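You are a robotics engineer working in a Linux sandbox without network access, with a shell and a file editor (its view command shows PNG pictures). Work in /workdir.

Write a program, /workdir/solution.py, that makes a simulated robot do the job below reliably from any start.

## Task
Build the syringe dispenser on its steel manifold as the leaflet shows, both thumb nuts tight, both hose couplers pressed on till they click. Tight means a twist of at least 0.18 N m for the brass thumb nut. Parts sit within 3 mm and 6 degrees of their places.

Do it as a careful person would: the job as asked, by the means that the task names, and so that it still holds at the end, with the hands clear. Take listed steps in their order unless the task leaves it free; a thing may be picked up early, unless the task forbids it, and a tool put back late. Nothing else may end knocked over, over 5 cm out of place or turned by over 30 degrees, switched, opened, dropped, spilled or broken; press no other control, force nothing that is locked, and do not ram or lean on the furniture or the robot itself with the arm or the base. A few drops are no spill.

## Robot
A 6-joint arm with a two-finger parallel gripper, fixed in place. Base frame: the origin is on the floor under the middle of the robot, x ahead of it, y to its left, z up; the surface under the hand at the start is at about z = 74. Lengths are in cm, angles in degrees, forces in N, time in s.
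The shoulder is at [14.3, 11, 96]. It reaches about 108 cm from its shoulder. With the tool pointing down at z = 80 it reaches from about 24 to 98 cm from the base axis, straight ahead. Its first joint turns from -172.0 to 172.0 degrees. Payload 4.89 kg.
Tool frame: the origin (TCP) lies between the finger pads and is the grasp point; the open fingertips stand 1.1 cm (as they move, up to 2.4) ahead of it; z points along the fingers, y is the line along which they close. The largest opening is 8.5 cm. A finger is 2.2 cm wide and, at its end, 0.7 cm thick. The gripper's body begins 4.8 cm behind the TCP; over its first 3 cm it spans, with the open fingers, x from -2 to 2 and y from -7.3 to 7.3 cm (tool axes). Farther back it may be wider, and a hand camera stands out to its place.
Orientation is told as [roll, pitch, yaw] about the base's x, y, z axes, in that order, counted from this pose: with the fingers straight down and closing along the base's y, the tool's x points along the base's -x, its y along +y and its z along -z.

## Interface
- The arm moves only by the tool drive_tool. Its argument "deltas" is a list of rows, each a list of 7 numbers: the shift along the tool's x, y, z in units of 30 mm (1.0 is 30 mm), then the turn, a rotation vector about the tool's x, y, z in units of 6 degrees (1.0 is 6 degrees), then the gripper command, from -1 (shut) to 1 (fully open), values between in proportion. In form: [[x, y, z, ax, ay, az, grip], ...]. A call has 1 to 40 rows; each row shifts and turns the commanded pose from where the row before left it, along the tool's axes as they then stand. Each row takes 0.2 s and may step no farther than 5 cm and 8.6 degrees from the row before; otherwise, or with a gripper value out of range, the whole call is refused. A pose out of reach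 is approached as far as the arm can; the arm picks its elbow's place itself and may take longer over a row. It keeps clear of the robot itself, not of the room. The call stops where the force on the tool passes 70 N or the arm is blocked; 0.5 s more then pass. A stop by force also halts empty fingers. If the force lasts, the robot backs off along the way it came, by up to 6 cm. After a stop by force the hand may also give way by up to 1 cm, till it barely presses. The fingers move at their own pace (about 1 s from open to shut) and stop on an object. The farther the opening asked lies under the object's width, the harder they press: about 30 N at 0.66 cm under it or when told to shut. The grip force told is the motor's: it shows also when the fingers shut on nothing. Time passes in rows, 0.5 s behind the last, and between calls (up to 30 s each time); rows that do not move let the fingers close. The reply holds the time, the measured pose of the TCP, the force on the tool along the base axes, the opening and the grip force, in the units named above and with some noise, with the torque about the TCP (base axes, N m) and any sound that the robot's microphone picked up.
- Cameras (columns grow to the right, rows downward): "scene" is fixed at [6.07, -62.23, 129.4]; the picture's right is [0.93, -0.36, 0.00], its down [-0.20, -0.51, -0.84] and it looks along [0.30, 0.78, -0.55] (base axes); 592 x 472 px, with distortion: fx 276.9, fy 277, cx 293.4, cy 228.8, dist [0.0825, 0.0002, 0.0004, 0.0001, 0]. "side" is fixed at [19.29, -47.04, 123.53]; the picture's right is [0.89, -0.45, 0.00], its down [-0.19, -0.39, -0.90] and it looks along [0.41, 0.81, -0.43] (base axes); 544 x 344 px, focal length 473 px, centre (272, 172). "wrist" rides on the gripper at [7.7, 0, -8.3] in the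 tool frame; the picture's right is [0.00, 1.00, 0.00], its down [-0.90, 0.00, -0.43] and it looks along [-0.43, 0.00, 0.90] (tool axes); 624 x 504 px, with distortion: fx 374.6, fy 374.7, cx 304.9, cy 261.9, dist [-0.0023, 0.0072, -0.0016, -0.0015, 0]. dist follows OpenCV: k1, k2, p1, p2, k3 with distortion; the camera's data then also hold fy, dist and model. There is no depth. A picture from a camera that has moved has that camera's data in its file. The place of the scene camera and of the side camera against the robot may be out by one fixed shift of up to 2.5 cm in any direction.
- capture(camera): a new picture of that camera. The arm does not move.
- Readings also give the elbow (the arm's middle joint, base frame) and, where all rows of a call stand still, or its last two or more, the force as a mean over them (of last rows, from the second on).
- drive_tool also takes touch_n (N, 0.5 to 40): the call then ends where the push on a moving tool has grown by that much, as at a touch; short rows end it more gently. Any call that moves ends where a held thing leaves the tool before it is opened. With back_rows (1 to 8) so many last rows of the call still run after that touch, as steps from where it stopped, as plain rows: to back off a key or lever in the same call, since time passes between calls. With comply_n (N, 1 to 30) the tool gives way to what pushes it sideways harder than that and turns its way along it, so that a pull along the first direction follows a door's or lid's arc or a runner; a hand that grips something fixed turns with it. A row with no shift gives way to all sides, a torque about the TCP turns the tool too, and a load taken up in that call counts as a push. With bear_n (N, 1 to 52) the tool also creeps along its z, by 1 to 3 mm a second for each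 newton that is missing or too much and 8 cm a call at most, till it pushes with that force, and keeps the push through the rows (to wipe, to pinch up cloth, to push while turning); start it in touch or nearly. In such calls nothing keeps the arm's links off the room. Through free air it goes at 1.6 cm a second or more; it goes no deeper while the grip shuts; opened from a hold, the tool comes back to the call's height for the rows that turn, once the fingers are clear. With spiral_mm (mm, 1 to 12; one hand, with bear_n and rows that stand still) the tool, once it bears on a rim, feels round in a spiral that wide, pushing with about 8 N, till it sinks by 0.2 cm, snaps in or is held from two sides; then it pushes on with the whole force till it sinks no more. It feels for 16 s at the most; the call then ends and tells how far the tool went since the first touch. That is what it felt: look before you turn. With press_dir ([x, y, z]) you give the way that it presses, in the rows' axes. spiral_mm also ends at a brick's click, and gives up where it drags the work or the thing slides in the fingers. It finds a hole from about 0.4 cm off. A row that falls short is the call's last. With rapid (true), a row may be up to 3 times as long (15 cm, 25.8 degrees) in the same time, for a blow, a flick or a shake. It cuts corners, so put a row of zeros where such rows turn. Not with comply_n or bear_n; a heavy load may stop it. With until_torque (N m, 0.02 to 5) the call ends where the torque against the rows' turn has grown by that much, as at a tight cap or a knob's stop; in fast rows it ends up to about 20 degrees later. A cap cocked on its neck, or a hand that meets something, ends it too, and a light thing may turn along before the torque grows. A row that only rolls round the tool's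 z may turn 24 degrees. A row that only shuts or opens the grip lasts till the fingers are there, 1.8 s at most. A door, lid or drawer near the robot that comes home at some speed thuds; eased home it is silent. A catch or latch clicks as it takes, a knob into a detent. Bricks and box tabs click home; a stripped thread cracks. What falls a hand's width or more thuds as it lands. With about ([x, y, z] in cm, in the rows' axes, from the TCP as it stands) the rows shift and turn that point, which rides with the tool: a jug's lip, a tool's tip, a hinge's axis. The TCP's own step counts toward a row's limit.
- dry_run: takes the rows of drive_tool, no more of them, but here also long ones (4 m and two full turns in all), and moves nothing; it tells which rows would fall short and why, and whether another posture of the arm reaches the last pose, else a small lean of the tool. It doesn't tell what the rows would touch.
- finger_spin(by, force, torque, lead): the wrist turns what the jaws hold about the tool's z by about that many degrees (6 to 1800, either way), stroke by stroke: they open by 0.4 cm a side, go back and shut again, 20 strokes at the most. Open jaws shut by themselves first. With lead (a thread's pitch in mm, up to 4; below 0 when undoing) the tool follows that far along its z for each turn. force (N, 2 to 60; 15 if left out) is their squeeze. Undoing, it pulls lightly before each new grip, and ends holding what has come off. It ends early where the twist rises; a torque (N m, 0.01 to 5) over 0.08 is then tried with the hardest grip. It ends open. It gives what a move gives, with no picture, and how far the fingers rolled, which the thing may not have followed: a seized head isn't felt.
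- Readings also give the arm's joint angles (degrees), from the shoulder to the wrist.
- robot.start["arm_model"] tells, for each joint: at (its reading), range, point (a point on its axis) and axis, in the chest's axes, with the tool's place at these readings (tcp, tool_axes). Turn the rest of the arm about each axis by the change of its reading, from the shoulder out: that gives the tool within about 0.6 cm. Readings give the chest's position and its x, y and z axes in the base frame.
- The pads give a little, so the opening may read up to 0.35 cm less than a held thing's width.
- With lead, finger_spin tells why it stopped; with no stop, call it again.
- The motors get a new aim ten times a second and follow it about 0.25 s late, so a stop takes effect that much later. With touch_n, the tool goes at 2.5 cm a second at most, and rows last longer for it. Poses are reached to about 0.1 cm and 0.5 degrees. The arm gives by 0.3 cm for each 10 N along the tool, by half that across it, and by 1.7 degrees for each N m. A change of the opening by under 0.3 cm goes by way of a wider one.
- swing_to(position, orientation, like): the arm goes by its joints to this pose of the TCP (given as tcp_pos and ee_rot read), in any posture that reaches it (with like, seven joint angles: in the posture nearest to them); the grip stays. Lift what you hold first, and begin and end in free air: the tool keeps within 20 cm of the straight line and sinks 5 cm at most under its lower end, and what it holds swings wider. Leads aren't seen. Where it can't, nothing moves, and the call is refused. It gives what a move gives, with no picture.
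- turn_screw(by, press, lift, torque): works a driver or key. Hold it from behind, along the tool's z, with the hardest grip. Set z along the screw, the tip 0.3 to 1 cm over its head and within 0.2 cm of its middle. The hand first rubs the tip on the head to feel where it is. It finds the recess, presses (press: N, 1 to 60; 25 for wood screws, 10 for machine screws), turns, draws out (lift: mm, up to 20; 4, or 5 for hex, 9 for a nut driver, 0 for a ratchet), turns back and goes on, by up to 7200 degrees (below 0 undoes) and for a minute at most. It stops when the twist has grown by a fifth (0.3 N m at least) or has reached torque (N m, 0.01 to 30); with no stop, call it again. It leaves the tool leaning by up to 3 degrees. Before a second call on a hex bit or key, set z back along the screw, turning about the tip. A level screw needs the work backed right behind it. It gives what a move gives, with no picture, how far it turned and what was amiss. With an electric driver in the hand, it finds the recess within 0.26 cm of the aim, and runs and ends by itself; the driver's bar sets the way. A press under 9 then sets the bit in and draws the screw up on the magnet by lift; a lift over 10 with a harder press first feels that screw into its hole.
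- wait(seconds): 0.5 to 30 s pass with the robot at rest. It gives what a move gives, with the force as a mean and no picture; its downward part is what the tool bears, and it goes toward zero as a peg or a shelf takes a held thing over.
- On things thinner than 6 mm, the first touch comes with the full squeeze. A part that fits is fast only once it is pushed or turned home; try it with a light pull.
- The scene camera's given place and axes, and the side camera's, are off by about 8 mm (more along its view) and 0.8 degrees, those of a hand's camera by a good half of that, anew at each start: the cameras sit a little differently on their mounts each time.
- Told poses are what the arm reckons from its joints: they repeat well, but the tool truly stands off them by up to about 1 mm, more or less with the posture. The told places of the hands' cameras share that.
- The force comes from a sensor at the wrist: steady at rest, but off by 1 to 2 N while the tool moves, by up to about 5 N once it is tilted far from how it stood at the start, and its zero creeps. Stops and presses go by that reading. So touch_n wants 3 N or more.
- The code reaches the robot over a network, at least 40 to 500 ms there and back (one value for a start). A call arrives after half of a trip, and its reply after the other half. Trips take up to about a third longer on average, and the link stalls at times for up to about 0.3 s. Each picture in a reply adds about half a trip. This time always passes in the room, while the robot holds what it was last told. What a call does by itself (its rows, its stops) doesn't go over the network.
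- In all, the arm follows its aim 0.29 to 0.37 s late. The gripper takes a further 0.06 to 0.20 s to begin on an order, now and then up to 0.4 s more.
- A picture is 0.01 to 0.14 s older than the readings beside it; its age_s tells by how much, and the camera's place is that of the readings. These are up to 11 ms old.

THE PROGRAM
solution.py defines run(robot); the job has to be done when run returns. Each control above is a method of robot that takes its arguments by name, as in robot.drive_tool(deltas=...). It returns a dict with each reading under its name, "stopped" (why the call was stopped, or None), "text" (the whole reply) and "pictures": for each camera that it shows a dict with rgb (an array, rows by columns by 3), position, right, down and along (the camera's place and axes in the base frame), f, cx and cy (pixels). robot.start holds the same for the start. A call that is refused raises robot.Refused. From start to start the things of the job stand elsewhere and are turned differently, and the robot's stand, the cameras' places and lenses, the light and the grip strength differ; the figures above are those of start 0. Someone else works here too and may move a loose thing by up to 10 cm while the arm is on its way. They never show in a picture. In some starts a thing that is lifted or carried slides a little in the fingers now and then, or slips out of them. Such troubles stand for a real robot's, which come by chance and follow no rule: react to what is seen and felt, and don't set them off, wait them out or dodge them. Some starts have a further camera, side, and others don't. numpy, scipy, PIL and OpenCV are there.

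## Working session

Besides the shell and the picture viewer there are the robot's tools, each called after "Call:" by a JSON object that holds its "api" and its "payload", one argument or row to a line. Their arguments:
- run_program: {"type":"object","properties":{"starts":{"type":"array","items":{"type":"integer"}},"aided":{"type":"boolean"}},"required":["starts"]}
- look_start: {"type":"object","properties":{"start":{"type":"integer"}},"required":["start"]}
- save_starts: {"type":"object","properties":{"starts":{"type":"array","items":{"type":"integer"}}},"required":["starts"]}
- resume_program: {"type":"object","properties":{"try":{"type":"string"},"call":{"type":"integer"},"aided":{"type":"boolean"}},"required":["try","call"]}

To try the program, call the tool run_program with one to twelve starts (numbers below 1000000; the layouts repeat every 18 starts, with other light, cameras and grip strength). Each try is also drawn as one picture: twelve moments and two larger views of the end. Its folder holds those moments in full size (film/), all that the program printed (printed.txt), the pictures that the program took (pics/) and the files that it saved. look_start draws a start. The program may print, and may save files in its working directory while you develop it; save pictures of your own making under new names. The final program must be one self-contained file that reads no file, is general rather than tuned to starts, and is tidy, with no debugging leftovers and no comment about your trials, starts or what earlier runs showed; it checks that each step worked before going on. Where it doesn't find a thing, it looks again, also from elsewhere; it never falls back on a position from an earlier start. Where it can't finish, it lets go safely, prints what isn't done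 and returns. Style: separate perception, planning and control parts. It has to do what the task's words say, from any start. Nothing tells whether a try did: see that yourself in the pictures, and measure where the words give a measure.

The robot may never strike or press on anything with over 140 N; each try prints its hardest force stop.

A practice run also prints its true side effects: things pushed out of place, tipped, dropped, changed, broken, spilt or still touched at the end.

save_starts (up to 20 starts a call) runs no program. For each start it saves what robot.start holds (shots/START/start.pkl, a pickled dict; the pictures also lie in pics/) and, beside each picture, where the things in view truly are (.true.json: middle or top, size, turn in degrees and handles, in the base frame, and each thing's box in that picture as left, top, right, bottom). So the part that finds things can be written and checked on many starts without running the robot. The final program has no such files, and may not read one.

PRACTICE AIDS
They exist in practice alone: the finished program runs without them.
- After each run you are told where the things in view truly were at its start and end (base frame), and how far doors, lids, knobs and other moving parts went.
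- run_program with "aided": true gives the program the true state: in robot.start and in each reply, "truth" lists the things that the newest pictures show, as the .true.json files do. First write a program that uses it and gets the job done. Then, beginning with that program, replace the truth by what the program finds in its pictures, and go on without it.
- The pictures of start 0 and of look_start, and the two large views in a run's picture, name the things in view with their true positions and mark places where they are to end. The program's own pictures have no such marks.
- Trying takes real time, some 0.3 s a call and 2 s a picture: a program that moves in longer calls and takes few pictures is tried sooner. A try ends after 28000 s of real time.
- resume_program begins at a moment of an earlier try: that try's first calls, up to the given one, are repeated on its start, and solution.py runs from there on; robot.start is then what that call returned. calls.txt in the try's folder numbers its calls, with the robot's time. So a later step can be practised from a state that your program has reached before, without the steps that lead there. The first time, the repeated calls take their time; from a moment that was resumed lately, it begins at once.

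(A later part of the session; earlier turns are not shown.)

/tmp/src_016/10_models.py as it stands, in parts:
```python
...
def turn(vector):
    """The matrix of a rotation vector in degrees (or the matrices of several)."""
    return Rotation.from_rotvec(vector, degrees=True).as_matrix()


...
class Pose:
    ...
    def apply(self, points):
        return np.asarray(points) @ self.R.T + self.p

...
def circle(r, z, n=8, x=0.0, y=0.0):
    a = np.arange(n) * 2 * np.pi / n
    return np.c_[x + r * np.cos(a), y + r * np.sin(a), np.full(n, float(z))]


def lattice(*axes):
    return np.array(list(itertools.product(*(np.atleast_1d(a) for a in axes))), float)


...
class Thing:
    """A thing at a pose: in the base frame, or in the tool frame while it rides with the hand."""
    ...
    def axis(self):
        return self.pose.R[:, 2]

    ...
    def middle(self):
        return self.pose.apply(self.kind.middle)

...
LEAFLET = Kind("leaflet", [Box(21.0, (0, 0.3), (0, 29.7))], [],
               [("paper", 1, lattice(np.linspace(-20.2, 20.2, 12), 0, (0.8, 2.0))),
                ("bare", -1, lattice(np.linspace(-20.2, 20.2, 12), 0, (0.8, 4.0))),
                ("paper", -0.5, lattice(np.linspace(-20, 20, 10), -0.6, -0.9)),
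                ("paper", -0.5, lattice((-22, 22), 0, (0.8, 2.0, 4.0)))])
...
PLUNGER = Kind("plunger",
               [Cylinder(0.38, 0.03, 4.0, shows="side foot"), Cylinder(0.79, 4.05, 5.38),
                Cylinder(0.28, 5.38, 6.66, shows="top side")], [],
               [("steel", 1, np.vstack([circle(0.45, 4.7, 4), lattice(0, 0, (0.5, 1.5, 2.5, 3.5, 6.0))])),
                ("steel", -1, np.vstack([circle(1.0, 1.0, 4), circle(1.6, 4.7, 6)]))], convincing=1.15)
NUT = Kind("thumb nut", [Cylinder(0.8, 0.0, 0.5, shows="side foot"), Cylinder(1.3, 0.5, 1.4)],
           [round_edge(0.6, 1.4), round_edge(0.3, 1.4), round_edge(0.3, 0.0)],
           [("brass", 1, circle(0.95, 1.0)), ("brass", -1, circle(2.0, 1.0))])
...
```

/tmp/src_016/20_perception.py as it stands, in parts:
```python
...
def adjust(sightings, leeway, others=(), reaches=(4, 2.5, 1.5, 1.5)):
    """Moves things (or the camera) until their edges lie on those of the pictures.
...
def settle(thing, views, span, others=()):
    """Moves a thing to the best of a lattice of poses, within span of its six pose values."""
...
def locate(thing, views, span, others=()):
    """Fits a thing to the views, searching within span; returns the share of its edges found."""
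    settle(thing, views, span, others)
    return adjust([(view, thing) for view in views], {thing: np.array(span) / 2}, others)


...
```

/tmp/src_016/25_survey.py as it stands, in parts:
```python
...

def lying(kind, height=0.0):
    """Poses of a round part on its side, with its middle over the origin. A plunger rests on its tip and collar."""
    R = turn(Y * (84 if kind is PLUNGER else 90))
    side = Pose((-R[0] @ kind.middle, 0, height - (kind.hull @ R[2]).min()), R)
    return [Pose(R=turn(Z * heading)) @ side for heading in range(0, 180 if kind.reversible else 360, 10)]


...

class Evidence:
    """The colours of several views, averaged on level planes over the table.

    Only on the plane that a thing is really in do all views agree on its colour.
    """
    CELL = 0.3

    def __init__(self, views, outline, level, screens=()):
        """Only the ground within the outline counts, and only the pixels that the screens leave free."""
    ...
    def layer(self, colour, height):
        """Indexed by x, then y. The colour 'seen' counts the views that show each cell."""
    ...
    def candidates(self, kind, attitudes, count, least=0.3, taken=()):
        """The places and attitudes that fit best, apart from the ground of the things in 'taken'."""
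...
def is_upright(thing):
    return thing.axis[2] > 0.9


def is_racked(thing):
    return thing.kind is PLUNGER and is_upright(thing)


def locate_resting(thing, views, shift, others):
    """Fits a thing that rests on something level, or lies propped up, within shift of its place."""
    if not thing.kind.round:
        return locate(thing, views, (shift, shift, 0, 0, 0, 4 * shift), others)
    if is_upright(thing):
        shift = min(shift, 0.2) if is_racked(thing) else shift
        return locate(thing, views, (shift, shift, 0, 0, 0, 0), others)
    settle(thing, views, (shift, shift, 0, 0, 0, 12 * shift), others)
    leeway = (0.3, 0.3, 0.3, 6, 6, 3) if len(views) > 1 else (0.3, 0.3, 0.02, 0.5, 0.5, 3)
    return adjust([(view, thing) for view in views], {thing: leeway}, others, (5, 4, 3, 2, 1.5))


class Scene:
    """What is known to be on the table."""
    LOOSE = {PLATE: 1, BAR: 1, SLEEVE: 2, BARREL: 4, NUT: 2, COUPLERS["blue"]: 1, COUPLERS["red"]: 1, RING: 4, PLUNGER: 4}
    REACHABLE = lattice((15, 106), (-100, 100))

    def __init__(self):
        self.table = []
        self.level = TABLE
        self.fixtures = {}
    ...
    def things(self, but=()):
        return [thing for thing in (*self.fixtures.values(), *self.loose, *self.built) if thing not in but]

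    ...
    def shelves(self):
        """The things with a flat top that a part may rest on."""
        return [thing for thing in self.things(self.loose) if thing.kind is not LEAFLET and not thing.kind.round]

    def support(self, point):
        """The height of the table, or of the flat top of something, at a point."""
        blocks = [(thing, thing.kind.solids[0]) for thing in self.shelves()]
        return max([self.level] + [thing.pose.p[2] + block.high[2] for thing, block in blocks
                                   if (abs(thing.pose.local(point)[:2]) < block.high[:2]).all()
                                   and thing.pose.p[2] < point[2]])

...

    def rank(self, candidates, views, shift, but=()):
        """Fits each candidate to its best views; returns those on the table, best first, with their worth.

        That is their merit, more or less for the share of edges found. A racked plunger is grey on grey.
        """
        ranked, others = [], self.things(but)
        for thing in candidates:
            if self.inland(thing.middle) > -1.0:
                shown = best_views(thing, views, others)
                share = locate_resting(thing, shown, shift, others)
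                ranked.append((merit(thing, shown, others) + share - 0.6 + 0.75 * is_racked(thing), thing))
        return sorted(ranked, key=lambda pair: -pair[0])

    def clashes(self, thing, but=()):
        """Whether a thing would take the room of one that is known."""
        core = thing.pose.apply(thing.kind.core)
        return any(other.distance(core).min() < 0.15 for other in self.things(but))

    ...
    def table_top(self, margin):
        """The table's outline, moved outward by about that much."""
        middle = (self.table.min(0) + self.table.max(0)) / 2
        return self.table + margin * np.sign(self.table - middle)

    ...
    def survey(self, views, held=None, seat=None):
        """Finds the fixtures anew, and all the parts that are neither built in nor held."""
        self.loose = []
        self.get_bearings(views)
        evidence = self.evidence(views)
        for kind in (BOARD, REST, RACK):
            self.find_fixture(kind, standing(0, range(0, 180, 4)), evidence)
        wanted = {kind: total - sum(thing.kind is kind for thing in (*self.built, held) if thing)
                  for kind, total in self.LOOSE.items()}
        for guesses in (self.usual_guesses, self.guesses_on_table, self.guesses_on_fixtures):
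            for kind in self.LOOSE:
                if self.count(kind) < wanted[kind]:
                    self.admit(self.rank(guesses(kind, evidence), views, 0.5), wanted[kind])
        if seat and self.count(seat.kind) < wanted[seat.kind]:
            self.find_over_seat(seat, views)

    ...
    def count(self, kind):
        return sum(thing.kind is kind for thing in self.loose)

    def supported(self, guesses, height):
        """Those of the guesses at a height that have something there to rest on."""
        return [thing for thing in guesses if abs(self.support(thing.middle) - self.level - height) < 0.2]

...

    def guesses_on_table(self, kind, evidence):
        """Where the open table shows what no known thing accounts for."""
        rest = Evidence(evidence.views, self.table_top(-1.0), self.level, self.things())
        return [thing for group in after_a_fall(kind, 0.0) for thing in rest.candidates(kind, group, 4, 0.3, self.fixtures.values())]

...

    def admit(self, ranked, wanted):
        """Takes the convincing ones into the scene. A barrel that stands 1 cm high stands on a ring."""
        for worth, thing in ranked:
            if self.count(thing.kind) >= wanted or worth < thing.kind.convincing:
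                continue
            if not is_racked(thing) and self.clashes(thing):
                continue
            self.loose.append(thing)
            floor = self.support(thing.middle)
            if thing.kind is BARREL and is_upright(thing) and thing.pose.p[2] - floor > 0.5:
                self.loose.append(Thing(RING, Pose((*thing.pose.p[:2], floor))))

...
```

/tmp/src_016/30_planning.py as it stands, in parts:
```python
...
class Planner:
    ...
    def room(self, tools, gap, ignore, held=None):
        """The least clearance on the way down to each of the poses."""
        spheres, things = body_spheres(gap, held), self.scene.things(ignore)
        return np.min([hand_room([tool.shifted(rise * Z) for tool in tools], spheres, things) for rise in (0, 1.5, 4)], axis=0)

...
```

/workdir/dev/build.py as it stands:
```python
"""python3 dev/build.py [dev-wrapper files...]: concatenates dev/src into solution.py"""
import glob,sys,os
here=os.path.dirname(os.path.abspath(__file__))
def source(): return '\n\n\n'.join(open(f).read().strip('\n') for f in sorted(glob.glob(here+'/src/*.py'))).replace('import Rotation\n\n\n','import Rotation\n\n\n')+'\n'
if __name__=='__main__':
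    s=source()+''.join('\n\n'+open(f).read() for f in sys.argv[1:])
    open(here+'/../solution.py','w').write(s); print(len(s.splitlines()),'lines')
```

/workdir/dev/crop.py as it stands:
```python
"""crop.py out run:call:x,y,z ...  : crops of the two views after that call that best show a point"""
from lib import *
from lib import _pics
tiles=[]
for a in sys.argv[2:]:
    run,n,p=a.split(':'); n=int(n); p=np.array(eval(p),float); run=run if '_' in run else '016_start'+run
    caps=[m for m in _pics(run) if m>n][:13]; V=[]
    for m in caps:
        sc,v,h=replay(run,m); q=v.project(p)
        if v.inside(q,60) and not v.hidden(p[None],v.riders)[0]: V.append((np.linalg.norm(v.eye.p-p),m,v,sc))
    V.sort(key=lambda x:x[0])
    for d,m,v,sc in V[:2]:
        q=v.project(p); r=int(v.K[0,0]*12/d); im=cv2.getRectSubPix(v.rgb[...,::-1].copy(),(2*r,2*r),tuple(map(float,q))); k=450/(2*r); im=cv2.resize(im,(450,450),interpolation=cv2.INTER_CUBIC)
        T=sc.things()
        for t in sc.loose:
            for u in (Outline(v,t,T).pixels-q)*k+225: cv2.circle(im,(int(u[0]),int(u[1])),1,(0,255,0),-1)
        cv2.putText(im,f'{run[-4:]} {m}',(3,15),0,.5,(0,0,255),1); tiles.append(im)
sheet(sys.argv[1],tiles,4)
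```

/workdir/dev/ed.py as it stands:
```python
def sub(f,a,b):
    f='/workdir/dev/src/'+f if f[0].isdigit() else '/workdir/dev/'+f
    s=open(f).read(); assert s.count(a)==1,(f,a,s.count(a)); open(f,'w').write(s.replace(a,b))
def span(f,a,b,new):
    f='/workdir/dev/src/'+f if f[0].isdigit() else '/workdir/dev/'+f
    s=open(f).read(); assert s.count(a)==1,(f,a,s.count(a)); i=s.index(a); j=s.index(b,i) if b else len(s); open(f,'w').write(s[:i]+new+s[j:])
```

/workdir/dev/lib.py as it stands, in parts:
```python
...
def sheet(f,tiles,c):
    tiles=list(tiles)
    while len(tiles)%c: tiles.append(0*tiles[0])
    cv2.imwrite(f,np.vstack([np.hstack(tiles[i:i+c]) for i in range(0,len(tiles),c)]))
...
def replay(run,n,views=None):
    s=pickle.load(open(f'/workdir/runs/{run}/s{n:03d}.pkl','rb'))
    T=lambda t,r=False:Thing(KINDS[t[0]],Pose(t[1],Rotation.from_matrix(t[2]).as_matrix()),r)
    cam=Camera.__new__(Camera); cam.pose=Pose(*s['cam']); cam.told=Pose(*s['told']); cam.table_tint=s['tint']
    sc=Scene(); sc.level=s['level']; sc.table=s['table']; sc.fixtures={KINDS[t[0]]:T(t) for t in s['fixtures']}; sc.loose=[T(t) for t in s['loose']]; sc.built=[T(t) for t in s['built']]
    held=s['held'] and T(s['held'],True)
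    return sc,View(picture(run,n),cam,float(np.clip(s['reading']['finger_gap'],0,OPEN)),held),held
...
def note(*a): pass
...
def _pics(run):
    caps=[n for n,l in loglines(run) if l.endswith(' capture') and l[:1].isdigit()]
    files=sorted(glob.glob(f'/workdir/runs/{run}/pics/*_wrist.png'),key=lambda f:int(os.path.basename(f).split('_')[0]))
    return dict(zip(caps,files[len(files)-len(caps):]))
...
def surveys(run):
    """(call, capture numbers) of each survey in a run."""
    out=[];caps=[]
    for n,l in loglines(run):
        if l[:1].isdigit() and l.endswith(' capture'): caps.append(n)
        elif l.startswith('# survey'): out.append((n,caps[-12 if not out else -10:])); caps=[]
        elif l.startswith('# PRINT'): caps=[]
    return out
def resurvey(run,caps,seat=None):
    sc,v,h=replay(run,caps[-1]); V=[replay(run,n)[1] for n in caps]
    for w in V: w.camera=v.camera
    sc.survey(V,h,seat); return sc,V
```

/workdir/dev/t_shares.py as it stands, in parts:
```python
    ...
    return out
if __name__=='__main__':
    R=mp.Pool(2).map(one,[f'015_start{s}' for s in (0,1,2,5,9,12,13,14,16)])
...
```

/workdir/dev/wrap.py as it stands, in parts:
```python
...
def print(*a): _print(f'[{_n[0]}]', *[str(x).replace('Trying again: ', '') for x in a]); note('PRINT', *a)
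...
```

View /tmp/a.png

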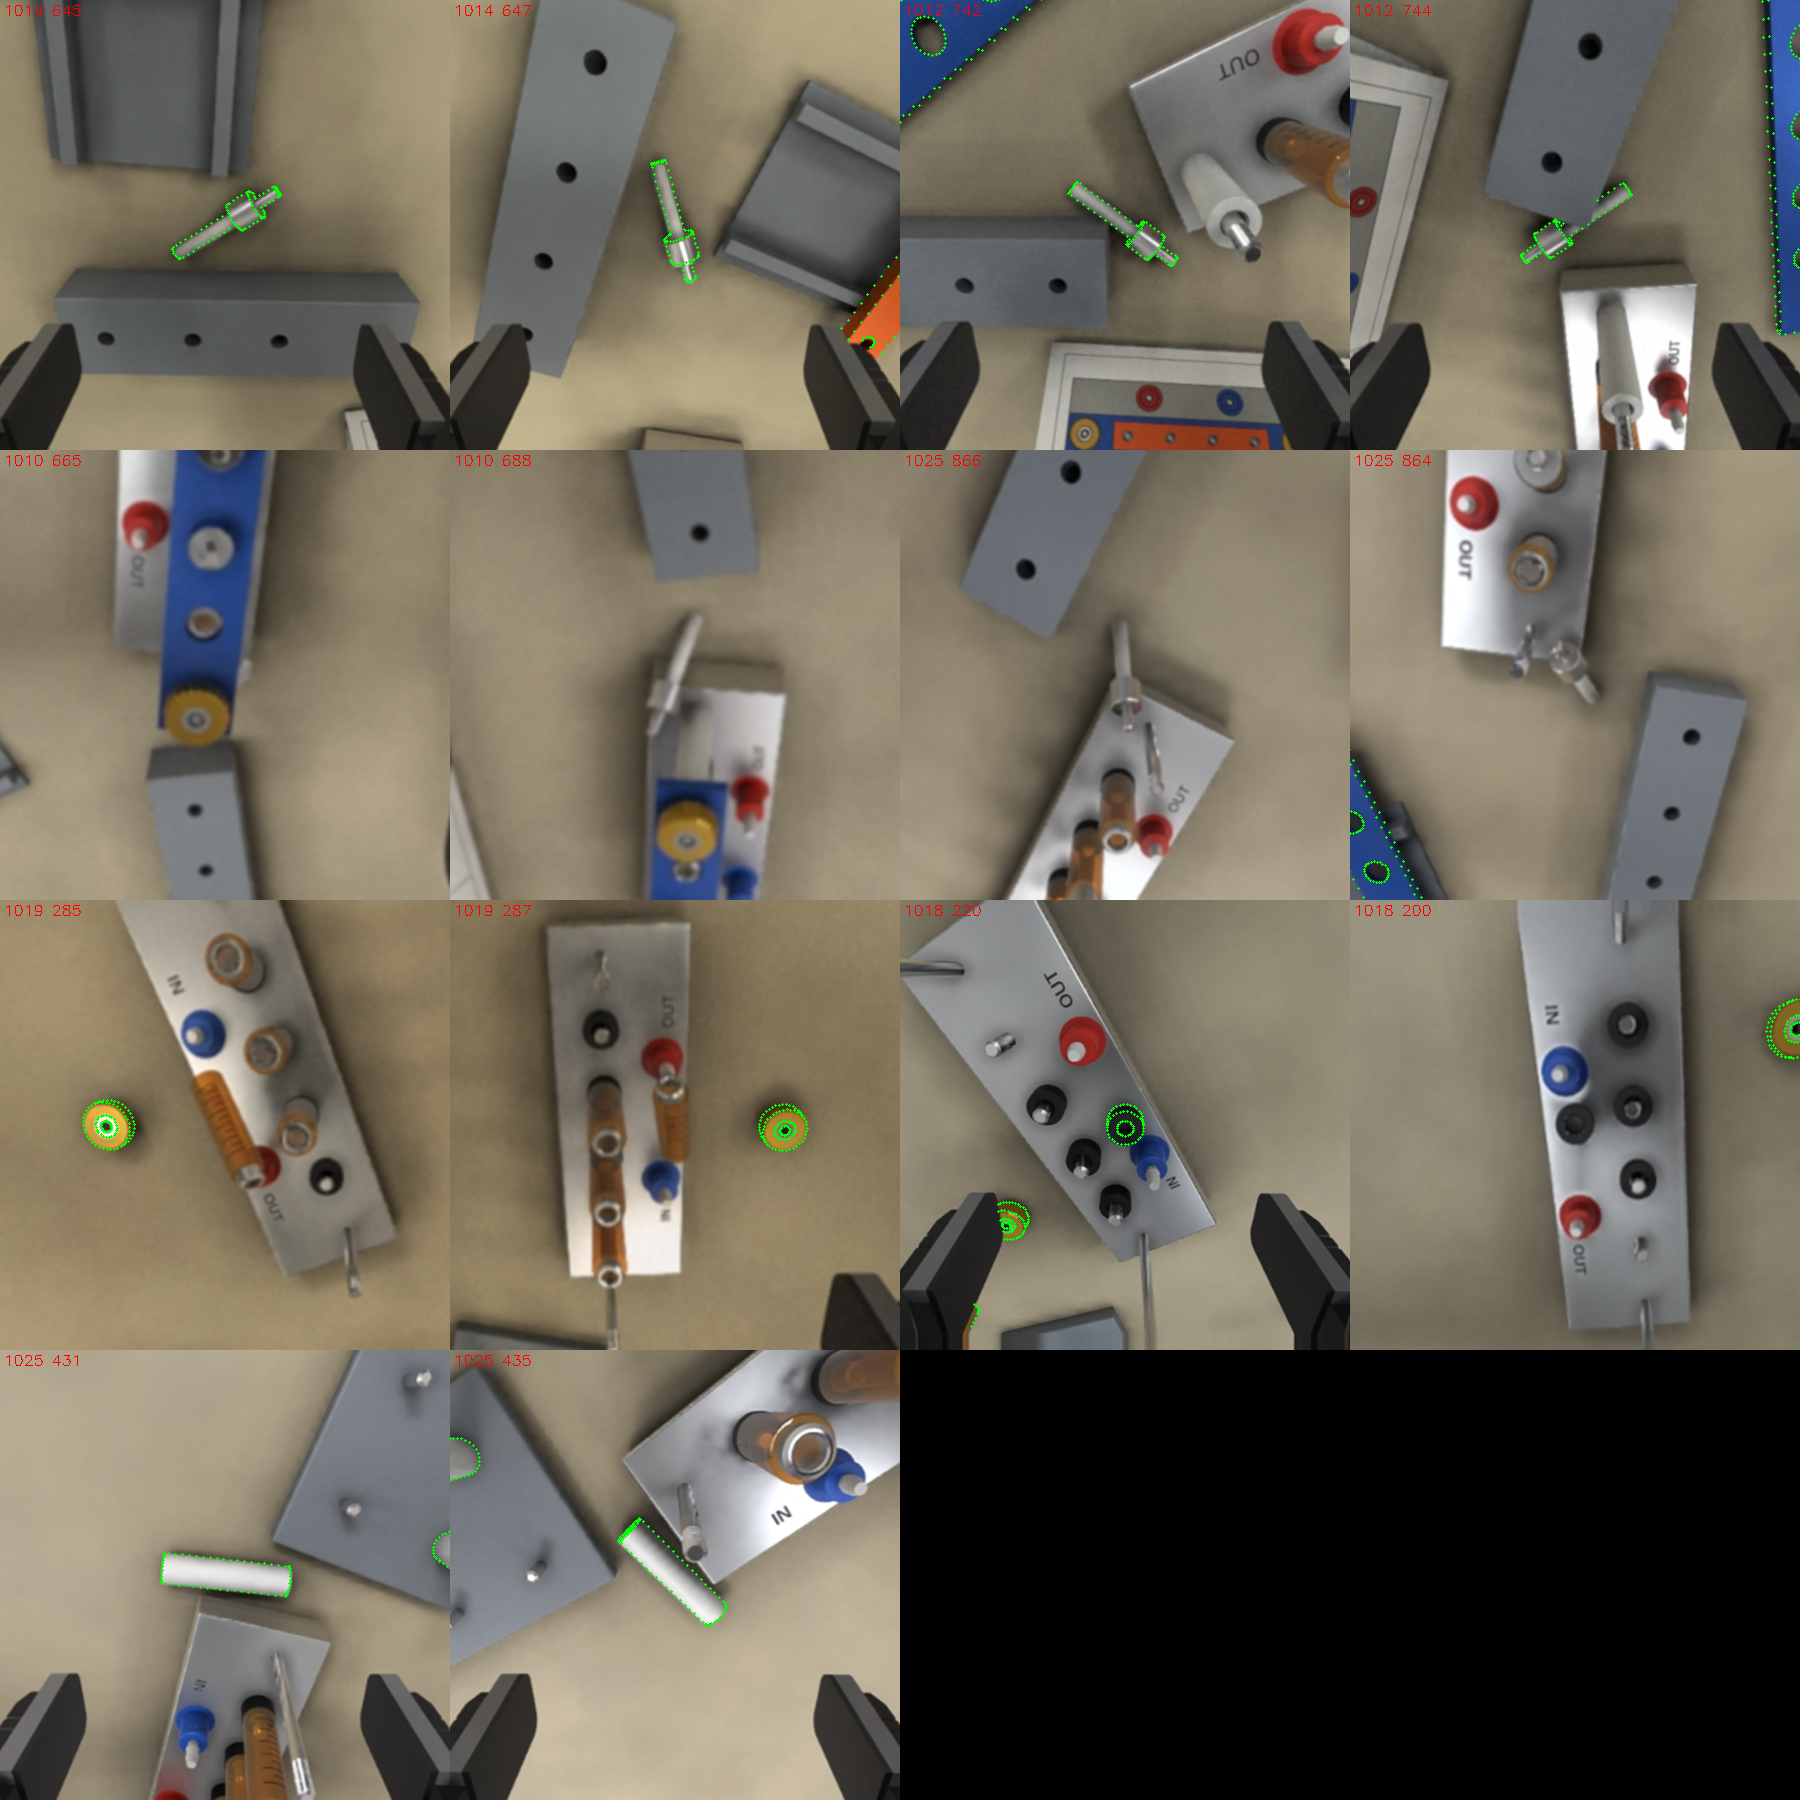

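```bash
cd /workdir/dev
python3 - <<'E'
from ed import *
span('25_survey.py','def lying(kind, height=0.0):','class Evidence:','''def tilted(kind, tilt, height, step):
    """Poses at headings a step apart, with the middle over the origin and the lowest point at that height."""
    R = turn(tilt)
    pose = Pose((*-R[:2] @ kind.middle, height - (kind.hull @ R[2]).min()), R)
    return [Pose(R=turn(Z * heading)) @ pose for heading in range(0, 360, step)]


def lying(kind, height=0.0):
    """Poses of a round part on its side. A plunger rests on its tip and its collar."""
    return tilted(kind, Y * (84 if kind is PLUNGER else 90), height, 10)


def at_rest(kind, height):
    """The attitudes that a part may have on something level, in groups of alike ones."""
    if not kind.round:
        return [tilted(kind, X * roll, height, 4)[:45] for roll in (0, 90)]
    ends = () if kind is PLUNGER else (0, 180) if kind is NUT else (0,)
    return [lying(kind, height)] + [tilted(kind, Y * tilt, height, 360) for tilt in ends]


def propped_up(kind, height):
    """The same for a part that leans on something."""
    if not kind.round:
        return [tilted(kind, tilt, height, 4) for tilt in (0 * Y, 7 * Y, 15 * Y, 25 * Y, 35 * Y, 45 * X)]
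    tilts = (22, 45, 67) if kind.reversible else (22, 45, 67, 112, 135, 157)
    return [tilted(kind, Y * tilt, height, 15 if kind.radius > 3 else 30) for tilt in tilts]


''')
span('25_survey.py','def locate_resting(','class Scene:','''def locate_resting(thing, views, shift, others):
    """Fits a thing that rests on something level, within shift of its place."""
    if not thing.kind.round:
        return locate(thing, views, (shift, shift, 0, 0, 0, 4 * shift), others)
    if is_upright(thing):
        shift = min(shift, 0.2) if is_racked(thing) else shift
        return locate(thing, views, (shift, shift, 0, 0, 0, 0), others)
    settle(thing, views, (shift, shift, 0, 0, 0, 12 * shift), others)
    return adjust([(view, thing) for view in views], {thing: (0.3, 0.3, 0.3, 6, 6, 3)}, others, (5, 4, 3, 2, 1.5))


def locate_leaning(thing, views, shift, others):
    """Fits a thing in all six pose values. With that freedom a wrong fit finds more edges, so they count less."""
    return locate(thing, views, np.repeat([shift, 12 if thing.kind.round else 6], 3), others) - 0.15


''')
sub('25_survey.py','return thing.kind is PLUNGER and is_upright(thing)','return thing.kind is PLUNGER and thing.axis[2] > 0.999')
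sub('25_survey.py','def rank(self, candidates, views, shift, but=()):','def rank(self, candidates, views, shift, but=(), fit=locate_resting):')
sub('25_survey.py','share = locate_resting(thing, shown, shift, others)\n                ranked','share = fit(thing, shown, shift, others)\n                ranked')
span('25_survey.py','        for guesses in (self.usual_guesses','        if seat and','''        for guesses, fit in ((self.usual_guesses, locate_resting), (self.fallen_guesses, locate_resting),
                             (self.leaning_guesses, locate_leaning)):
            for kind in self.LOOSE:
                if self.count(kind) < wanted[kind]:
                    self.admit(self.rank(guesses(kind, evidence), views, 0.5, fit=fit), wanted[kind])
''')
span('25_survey.py','    def guesses_on_table(','    def admit(','''    def grounds(self, kind, views):
        """The heights that a fallen part may rest at, each with the evidence that no known thing accounts for."""
        known = self.things()
        on_table, on_fixtures = (Evidence(views, self.table_top(-1.0), self.level, screens) for screens in
                                 (known, [thing for thing in known if thing.kind in (kind, LEAFLET)]))
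        tops = {round(thing.pose.p[2] + thing.kind.solids[0].high[2] - self.level, 1) for thing in self.shelves()}
        return [(0.0, on_table)] + [(height, on_fixtures) for height in tops]

    def fallen_guesses(self, kind, evidence):
        return [thing for height, rest in self.grounds(kind, evidence.views) for group in at_rest(kind, height)
                for thing in self.supported(rest.candidates(kind, group, 4), height)]

    def leaning_guesses(self, kind, evidence):
        return [thing for height, rest in self.grounds(kind, evidence.views) for group in propped_up(kind, height)
                for thing in rest.candidates(kind, group, 1 if height else 2)]

    def refind(self, part, views):
        """Fits a part to close views in all attitudes, and gives it the best; returns whether it is there."""
        kind, hull = part.kind, part.pose.apply(part.kind.hull)
        height = self.support(hull[hull[:, 2].argmin()] + 0.5 * Z) - self.level
        square = part.middle[:2] + (kind.radius + 3.0) * lattice((-1, 1), (-1, 1))
        evidence = Evidence(views, square, self.level, [thing for thing in self.things([part]) if thing not in self.shelves()]
                            if height else self.things([part]))
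        ranked = []
        for groups, fit in ((at_rest(kind, height), locate_resting), (propped_up(kind, height), locate_leaning)):
            if kind.round:
                groups = [[attitude] for group in groups for attitude in group]
            guesses = [thing for group in groups for thing in evidence.candidates(kind, group, 1, 0.2)]
            ranked += [(worth, thing) for worth, thing in self.rank([Thing(kind, part.pose), *guesses], views, 0.5, [part], fit)
                       if is_racked(thing) or not self.clashes(thing, [part])]
            note('refind', fit.__name__, [(round(float(w), 2), t.axis.round(1).tolist()) for w, t in sorted(ranked, key=lambda p: -p[0])[:3]])
        worth, best = max(ranked, key=lambda pair: pair[0], default=(0, None))
        if worth > kind.convincing:
            part.pose = best.pose
        return worth > kind.convincing

''')
E
cat > t_fall.py <<'E'
from lib import *
import lib, multiprocessing as mp
CASES='''1011 741 bar 46.3,14.7,75.1
1012 479 plate 66.1,-11,74.3
1015 580 plate 62.7,2.5,76.2
1015 873 bar 66.8,17.5,77.1
1016 665 plate 68.8,3.8,75.8
1010 662 plunger 73.5,9,76.7
1010 683 plunger 73.5,9,76.7
1010 704 plunger 73.5,9,76.7
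1025 882 plunger 72.1,18.7,76.7
1025 903 plunger 72.1,18.7,76.7
1019 303 barrel 58.1,6.3,78.9
1019 324 barrel 58.1,6.3,78.9
1014 725 plunger 72.6,-13.1,74.7
1012 766 plunger 76.3,-4.5,74.7
1018 219 ring 69.9,23.2,77.1
1025 429 sleeve 66.8,42,74.8
1023 634 nut 0,0,0'''.split('\n')
def one(c):
    s,n,name,p=c.split(); run='016_start'+s; p=np.array(eval(p)); out=[]
    lib.note=lambda *a: out.append('      '+' '.join(map(str,a)))
    n,caps=min(surveys(run),key=lambda x:abs(x[0]-int(n))); t0=time.time(); log=[]
    rank=Scene.rank
    def spy(s,c,*a,**k):
        r=rank(s,c,*a,**k)
        if r and r[0][1].kind.name.endswith(name): log.append((len(c),[(round(float(w),2),round(float(np.linalg.norm(t.middle-p)),1)) for w,t in r[:3]],max([round(float(w),2) for w,t in r if np.linalg.norm(t.middle-p)>4 and not any(np.linalg.norm(t.middle-x.middle)<1 for x in s.things())]+[0])))
        return r
    Scene.rank=spy; sc,V=resurvey(run,caps); Scene.rank=rank
    c=sorted([t for t in sc.loose if t.kind.name.endswith(name)],key=lambda t:np.linalg.norm(t.middle-p))
    out.append(f'{s} {n} {name} {time.time()-t0:.0f}s {log}')
    if c:
        t=c[0]; out.append(f'      err {t.middle-p} axis {t.axis}')
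        later=[m for m in lib._pics(run) if n<m<n+8]
        W=[replay(run,m)[1] for m in later] if len(later)==3 else V[:2]
        for w in W: w.camera=V[0].camera
        t0=time.time(); r=sc.refind(t,W); out.append(f'      refind({len(W)}) {r} err {t.middle-p} axis {t.axis} {time.time()-t0:.0f}s')
        f=lambda t:(t.kind.name,t.pose.p,t.pose.R)
        pickle.dump(dict(fixtures=[f(x) for x in sc.fixtures.values()],loose=[f(x) for x in sc.loose],built=[f(x) for x in sc.built],level=sc.level,table=sc.table,part=sc.loose.index(t)),open(f'/tmp/case_{s}_{name}.pkl','wb'))
    return '\n'.join(out)
if __name__=='__main__':
    for s in mp.Pool(2).imap(one,[c for c in CASES if len(sys.argv)<2 or any(a in c for a in sys.argv[1:])]): print(s,flush=True)
E
time python3 t_fall.py
```

```text
1011 741 bar 8s [(1, [(0.65, 1.0)], 0), (2, [(1.85, 0.1), (0.71, 0.7)], 0)]
      err [-0.   -0.02 -0.09] axis [ 0.98 -0.18  0.  ]
      refind locate_resting [(2.02, [1.0, -0.2, 0.0]), (2.02, [1.0, -0.2, 0.0]), (0.99, [0.0, 0.0, 1.0])]
      refind locate_leaning [(2.02, [1.0, -0.2, 0.0]), (2.02, [1.0, -0.2, 0.0]), (1.87, [1.0, -0.2, -0.0])]
      refind(3) True err [-0.03  0.01 -0.09] axis [ 0.98 -0.18  0.  ] 2s
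1012 478 plate 9s [(1, [(0.88, 1.6)], 0), (5, [(2.31, 0.1), (1.3, 3.6), (0.9, 5.8)], 0.9)]
      err [ 0.06  0.05 -0.09] axis [0. 0. 1.]
      refind locate_resting [(2.32, [0.0, 0.0, 1.0]), (2.31, [0.0, 0.0, 1.0]), (0.66, [0.9, 0.5, 0.0])]
      refind locate_leaning [(2.32, [0.0, 0.0, 1.0]), (2.31, [0.0, 0.0, 1.0]), (2.18, [-0.0, -0.0, 1.0])]
      refind(2) True err [ 0.06  0.06 -0.09] axis [0. 0. 1.] 2s
1015 579 plate 7s [(1, [(2.31, 0.5)], 0)]
      err [ 0.04  0.14 -0.45] axis [0. 0. 1.]
      refind locate_resting [(2.35, [0.0, 0.0, 1.0]), (0.86, [1.0, 0.0, 0.0])]
      refind locate_leaning [(2.35, [0.0, 0.0, 1.0]), (2.2, [-0.0, 0.0, 1.0]), (2.2, [-0.0, 0.0, 1.0])]
      refind(2) True err [ 0.05  0.15 -0.45] axis [0. 0. 1.] 2s
1015 873 bar 53s [(1, [(1.19, 1.2)], 0), (8, [(0.88, 2.8), (0.65, 2.2), (0.46, 5.8)], 0.46), (34, [(1.86, 0.1), (1.86, 0.1), (1.86, 0.1)], 0.61)]
      err [-0.02 -0.02 -0.11] axis [-0.18 -0.22  0.96]
      refind locate_resting [(1.94, [-0.2, -0.2, 1.0]), (0.12, [1.0, 0.1, 0.0])]
      refind locate_leaning [(1.94, [-0.2, -0.2, 1.0]), (1.8, [-0.2, -0.2, 1.0]), (0.59, [0.2, 0.6, 0.8])]
      refind(3) True err [-0.05  0.03 -0.11] axis [-0.18 -0.22  0.96] 2s
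1016 664 plate 7s [(1, [(1.43, 0.1)], 0)]
      err [-0.12 -0.08 -0.03] axis [0. 0. 1.]
      refind locate_resting [(1.29, [0.0, 0.0, 1.0]), (1.22, [0.0, 0.0, 1.0]), (0.39, [0.7, -0.7, 0.0])]
      refind locate_leaning [(2.02, [0.2, 0.0, 1.0]), (2.02, [0.2, 0.0, 1.0]), (2.01, [0.2, 0.0, 1.0])]
      refind(3) True err [-0.07 -0.04 -0.05] axis [0.16 0.02 0.99] 3s
1010 683 plunger 19s [(4, [(0.64, 22.0), (0.5, 17.9), (0.43, 8.5)], 0.64), (4, [(0.61, 33.6), (0.44, 34.7), (0.39, 32.0)], 0.61), (42, [(1.45, 49.7), (1.11, 44.7), (1.0, 48.8)], 1.45)]
      err [-12.77 -48.03   1.74] axis [-0.35  0.53  0.77]
      refind locate_resting [(-0.22, [-0.4, 0.5, 0.8])]
      refind locate_leaning [(0.31, [-0.4, -0.8, -0.4]), (0.28, [-0.7, -0.6, -0.4]), (0.27, [-0.6, -0.7, -0.3])]
      refind(3) False err [-12.77 -48.03   1.74] axis [-0.35  0.53  0.77] 4s
1010 683 plunger 19s [(4, [(0.64, 22.0), (0.5, 17.9), (0.43, 8.5)], 0.64), (4, [(0.61, 33.6), (0.44, 34.7), (0.39, 32.0)], 0.61), (42, [(1.45, 49.7), (1.11, 44.7), (1.0, 48.8)], 1.45)]
      err [-12.77 -48.03   1.74] axis [-0.35  0.53  0.77]
      refind locate_resting [(-0.22, [-0.4, 0.5, 0.8])]
      refind locate_leaning [(0.31, [-0.4, -0.8, -0.4]), (0.28, [-0.7, -0.6, -0.4]), (0.27, [-0.6, -0.7, -0.3])]
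      refind(3) False err [-12.77 -48.03   1.74] axis [-0.35  0.53  0.77] 4s
1010 704 plunger 18s [(4, [(0.59, 13.1), (0.55, 8.7), (0.54, 22.3)], 0.59), (4, [(0.95, 30.8), (0.95, 25.2), (0.65, 24.3)], 0.95), (42, [(1.55, 0.2), (1.0, 67.6), (0.85, 0.4)], 1.0)]
      err [-0.02  0.   -0.17] axis [0.28 0.63 0.72]
      refind locate_resting [(1.77, [0.3, 0.6, 0.7]), (0.93, [0.5, 0.9, 0.1]), (0.86, [0.3, 1.0, 0.1])]
      refind locate_leaning [(1.77, [0.3, 0.6, 0.7]), (1.67, [0.3, 0.6, 0.8]), (1.67, [0.3, 0.6, 0.8])]
      refind(3) True err [ 0.    0.05 -0.18] axis [0.27 0.6  0.75] 18s
1025 882 plunger 11s [(4, [(0.87, 17.5), (0.65, 7.1), (0.55, 13.5)], 0.87), (4, [(1.33, 37.9), (0.95, 29.6), (0.95, 27.3)], 1.33)]
      err [16.14 34.23 -1.94] axis [1.   0.04 0.07]
      refind locate_resting [(-0.32, [1.0, 0.0, 0.1])]
      refind locate_leaning [(-0.32, [1.0, 0.0, 0.1]), (-0.41, [1.0, 0.0, 0.1])]
      refind(3) False err [16.14 34.23 -1.94] axis [1.   0.04 0.07] 0s
1025 903 plunger 19s [(4, [(0.88, 7.0), (0.59, 17.7), (0.54, 9.7)], 0.88), (4, [(0.97, 20.7), (0.83, 38.4), (0.61, 2.1)], 0.97), (36, [(1.17, 21.0), (1.07, 0.8), (0.96, 23.0)], 1.17)]
      err [19.93 -6.65 -0.66] axis [ 0.81 -0.03  0.58]
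      refind locate_resting [(1.53, [0.9, 0.3, 0.2]), (1.31, [0.9, 0.3, 0.2]), (1.15, [-1.0, -0.1, 0.1])]
      refind locate_leaning [(1.53, [0.9, 0.3, 0.2]), (1.51, [0.8, 0.0, 0.6]), (1.44, [0.2, -0.1, 1.0])]
      refind(3) True err [21.03 -5.91 -2.07] axis [0.94 0.3  0.17] 16s
1019 303 barrel 29s [(15, [(1.15, 67.8), (0.96, 4.5), (0.93, 7.1)], 1.15), (12, [(0.96, 3.7), (0.95, 1.5), (0.84, 1.9)], 0.52), (36, [(1.7, 0.5), (1.7, 0.4), (1.69, 0.5)], 0.94)]
      err [ 0.22 -0.35  0.2 ] axis [ 0.33 -0.74  0.58]
      refind locate_resting [(1.91, [0.4, -0.7, 0.6]), (1.37, [-0.8, 0.5, -0.3]), (1.33, [1.0, -0.2, -0.1])]
      refind locate_leaning [(1.91, [0.4, -0.7, 0.6]), (1.74, [0.3, -0.7, 0.6]), (1.73, [-0.0, 0.7, -0.7])]
      refind(3) True err [ 0.31 -0.19  0.14] axis [ 0.36 -0.72  0.59] 28s
1019 324 barrel 27s [(13, [(1.14, 4.5), (1.04, 7.1), (1.03, 1.9)], 1.14), (13, [(0.89, 2.6), (0.66, 1.6), (0.65, 0.9)], 0.56), (36, [(1.75, 0.5), (1.73, 0.5), (1.71, 0.5)], 0.93)]
      err [ 0.21 -0.32  0.27] axis [ 0.34 -0.73  0.59]
      refind locate_resting [(1.84, [0.3, -0.7, 0.6]), (1.37, [-1.0, 0.1, 0.1]), (1.36, [-1.0, 0.1, 0.1])]
      refind locate_leaning [(1.84, [0.3, -0.7, 0.6]), (1.73, [0.3, -0.7, 0.6]), (1.72, [0.3, -0.7, 0.6])]
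      refind(3) True err [ 0.27 -0.25  0.17] axis [ 0.34 -0.73  0.59] 26s
1014 725 plunger 18s [(4, [(0.73, 10.1), (0.73, 9.1), (0.61, 6.8)], 0.73), (4, [(0.99, 49.6), (0.76, 51.3), (0.76, 22.3)], 0.99), (42, [(1.19, 50.4), (1.19, 18.9), (1.17, 36.6)], 1.19)]
      err [18.43 46.96  0.07] axis [ 0.96 -0.04  0.27]
      refind locate_resting [(-0.6, [1.0, -0.0, 0.3])]
      refind locate_leaning [(-0.6, [1.0, -0.0, 0.3]), (-0.75, [1.0, -0.0, 0.3])]
      refind(3) False err [18.43 46.96  0.07] axis [ 0.96 -0.04  0.27] 0s
1012 766 plunger 11s [(4, [(0.79, 17.6), (0.64, 5.3), (0.62, 9.0)], 0.79), (4, [(1.15, 12.9), (0.98, 26.6), (0.86, 14.9)], 1.15)]
      err [11.96 -4.93 -0.39] axis [ 1.   -0.02 -0.  ]
      refind locate_resting [(1.43, [0.8, -0.6, 0.1]), (1.25, [0.8, -0.6, 0.1]), (1.2, [-0.8, 0.6, 0.1])]
      refind locate_leaning [(1.43, [0.8, -0.6, 0.1]), (1.25, [0.8, -0.6, 0.1]), (1.22, [0.8, -0.2, 0.6])]
      refind(3) True err [14.73 -5.43 -0.23] axis [ 0.76 -0.64  0.13] 19s
1018 218 ring 13s [(8, [(0.64, 61.4), (0.63, 66.2), (0.58, 62.5)], 0.64), (14, [(2.08, 0.1), (1.17, 5.9), (1.14, 6.5)], 1.17)]
      err [-0.01  0.02 -0.08] axis [0. 0. 1.]
      refind locate_resting [(2.07, [0.0, 0.0, 1.0]), (2.07, [0.0, 0.0, 1.0]), (1.63, [0.1, -1.0, 0.1])]
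      refind locate_leaning [(2.07, [0.0, 0.0, 1.0]), (2.07, [0.0, 0.0, 1.0]), (1.97, [0.0, -0.1, 1.0])]
      refind(2) True err [ 0.03  0.04 -0.08] axis [0. 0. 1.] 5s
1025 429 sleeve 10s [(12, [(2.13, 12.0), (2.13, 12.0), (0.78, 26.8)], 2.13), (8, [(2.14, 0.1), (1.43, 27.6), (1.23, 24.6)], 1.43)]
      err [ 0.04 -0.   -0.05] axis [ 0.99  0.1  -0.01]
      refind locate_resting [(2.11, [-1.0, -0.1, -0.0]), (2.11, [-1.0, -0.1, -0.0]), (2.11, [-1.0, -0.1, -0.0])]
      refind locate_leaning [(2.11, [-1.0, -0.1, -0.0]), (2.11, [-1.0, -0.1, -0.0]), (2.11, [-1.0, -0.1, -0.0])]
      refind(3) True err [0.08 0.   0.02] axis [-0.99 -0.1  -0.  ] 15s
1023 655 nut 7s []
real	3m39.832s
user	7m7.880s
sys	0m1.006s
```

```bash
cd /workdir/dev && cat > t_ev.py <<'E'
from lib import *
T=[]
for s,n,p in ((1010,683,(73.5,9)),(1025,882,(72.1,18.7)),(1014,725,(72.6,-13.1)),(1012,766,(76.3,-4.5))):
    run=f'016_start{s}'; n,caps=min(surveys(run),key=lambda x:abs(x[0]-n))
    sc,v,h=replay(run,caps[-1]); V=[replay(run,m)[1] for m in caps]
    sc.loose=[t for t in sc.loose if t.kind is not PLUNGER]
    ev=sc.grounds(PLUNGER,V)[0][1]
    L=ev.layer('steel',0.5); S=ev.layer('seen',0.5)
    im=np.dstack([L*255,L*255,np.maximum(L*255,(S<0.5)*90)]).astype('u1'); im=cv2.resize(im,None,fx=2,fy=2)
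    c=((np.array(p)-ev.low)/ev.CELL*2)[::-1]; cv2.circle(im,(int(c[0]),int(c[1])),35,(0,255,0))
    T.append(cv2.copyMakeBorder(im,0,520-im.shape[0],0,880-im.shape[1],0))
sheet('/tmp/a.png',T,2)
E
python3 t_ev.py; python3 crop.py /tmp/b.png 1010:663:60.7,-39,78 1025:862:88.2,52.9,74.8 1025:883:92,12,75 1012:746:89,-9.6,74.4
```

```text
(no output)
```

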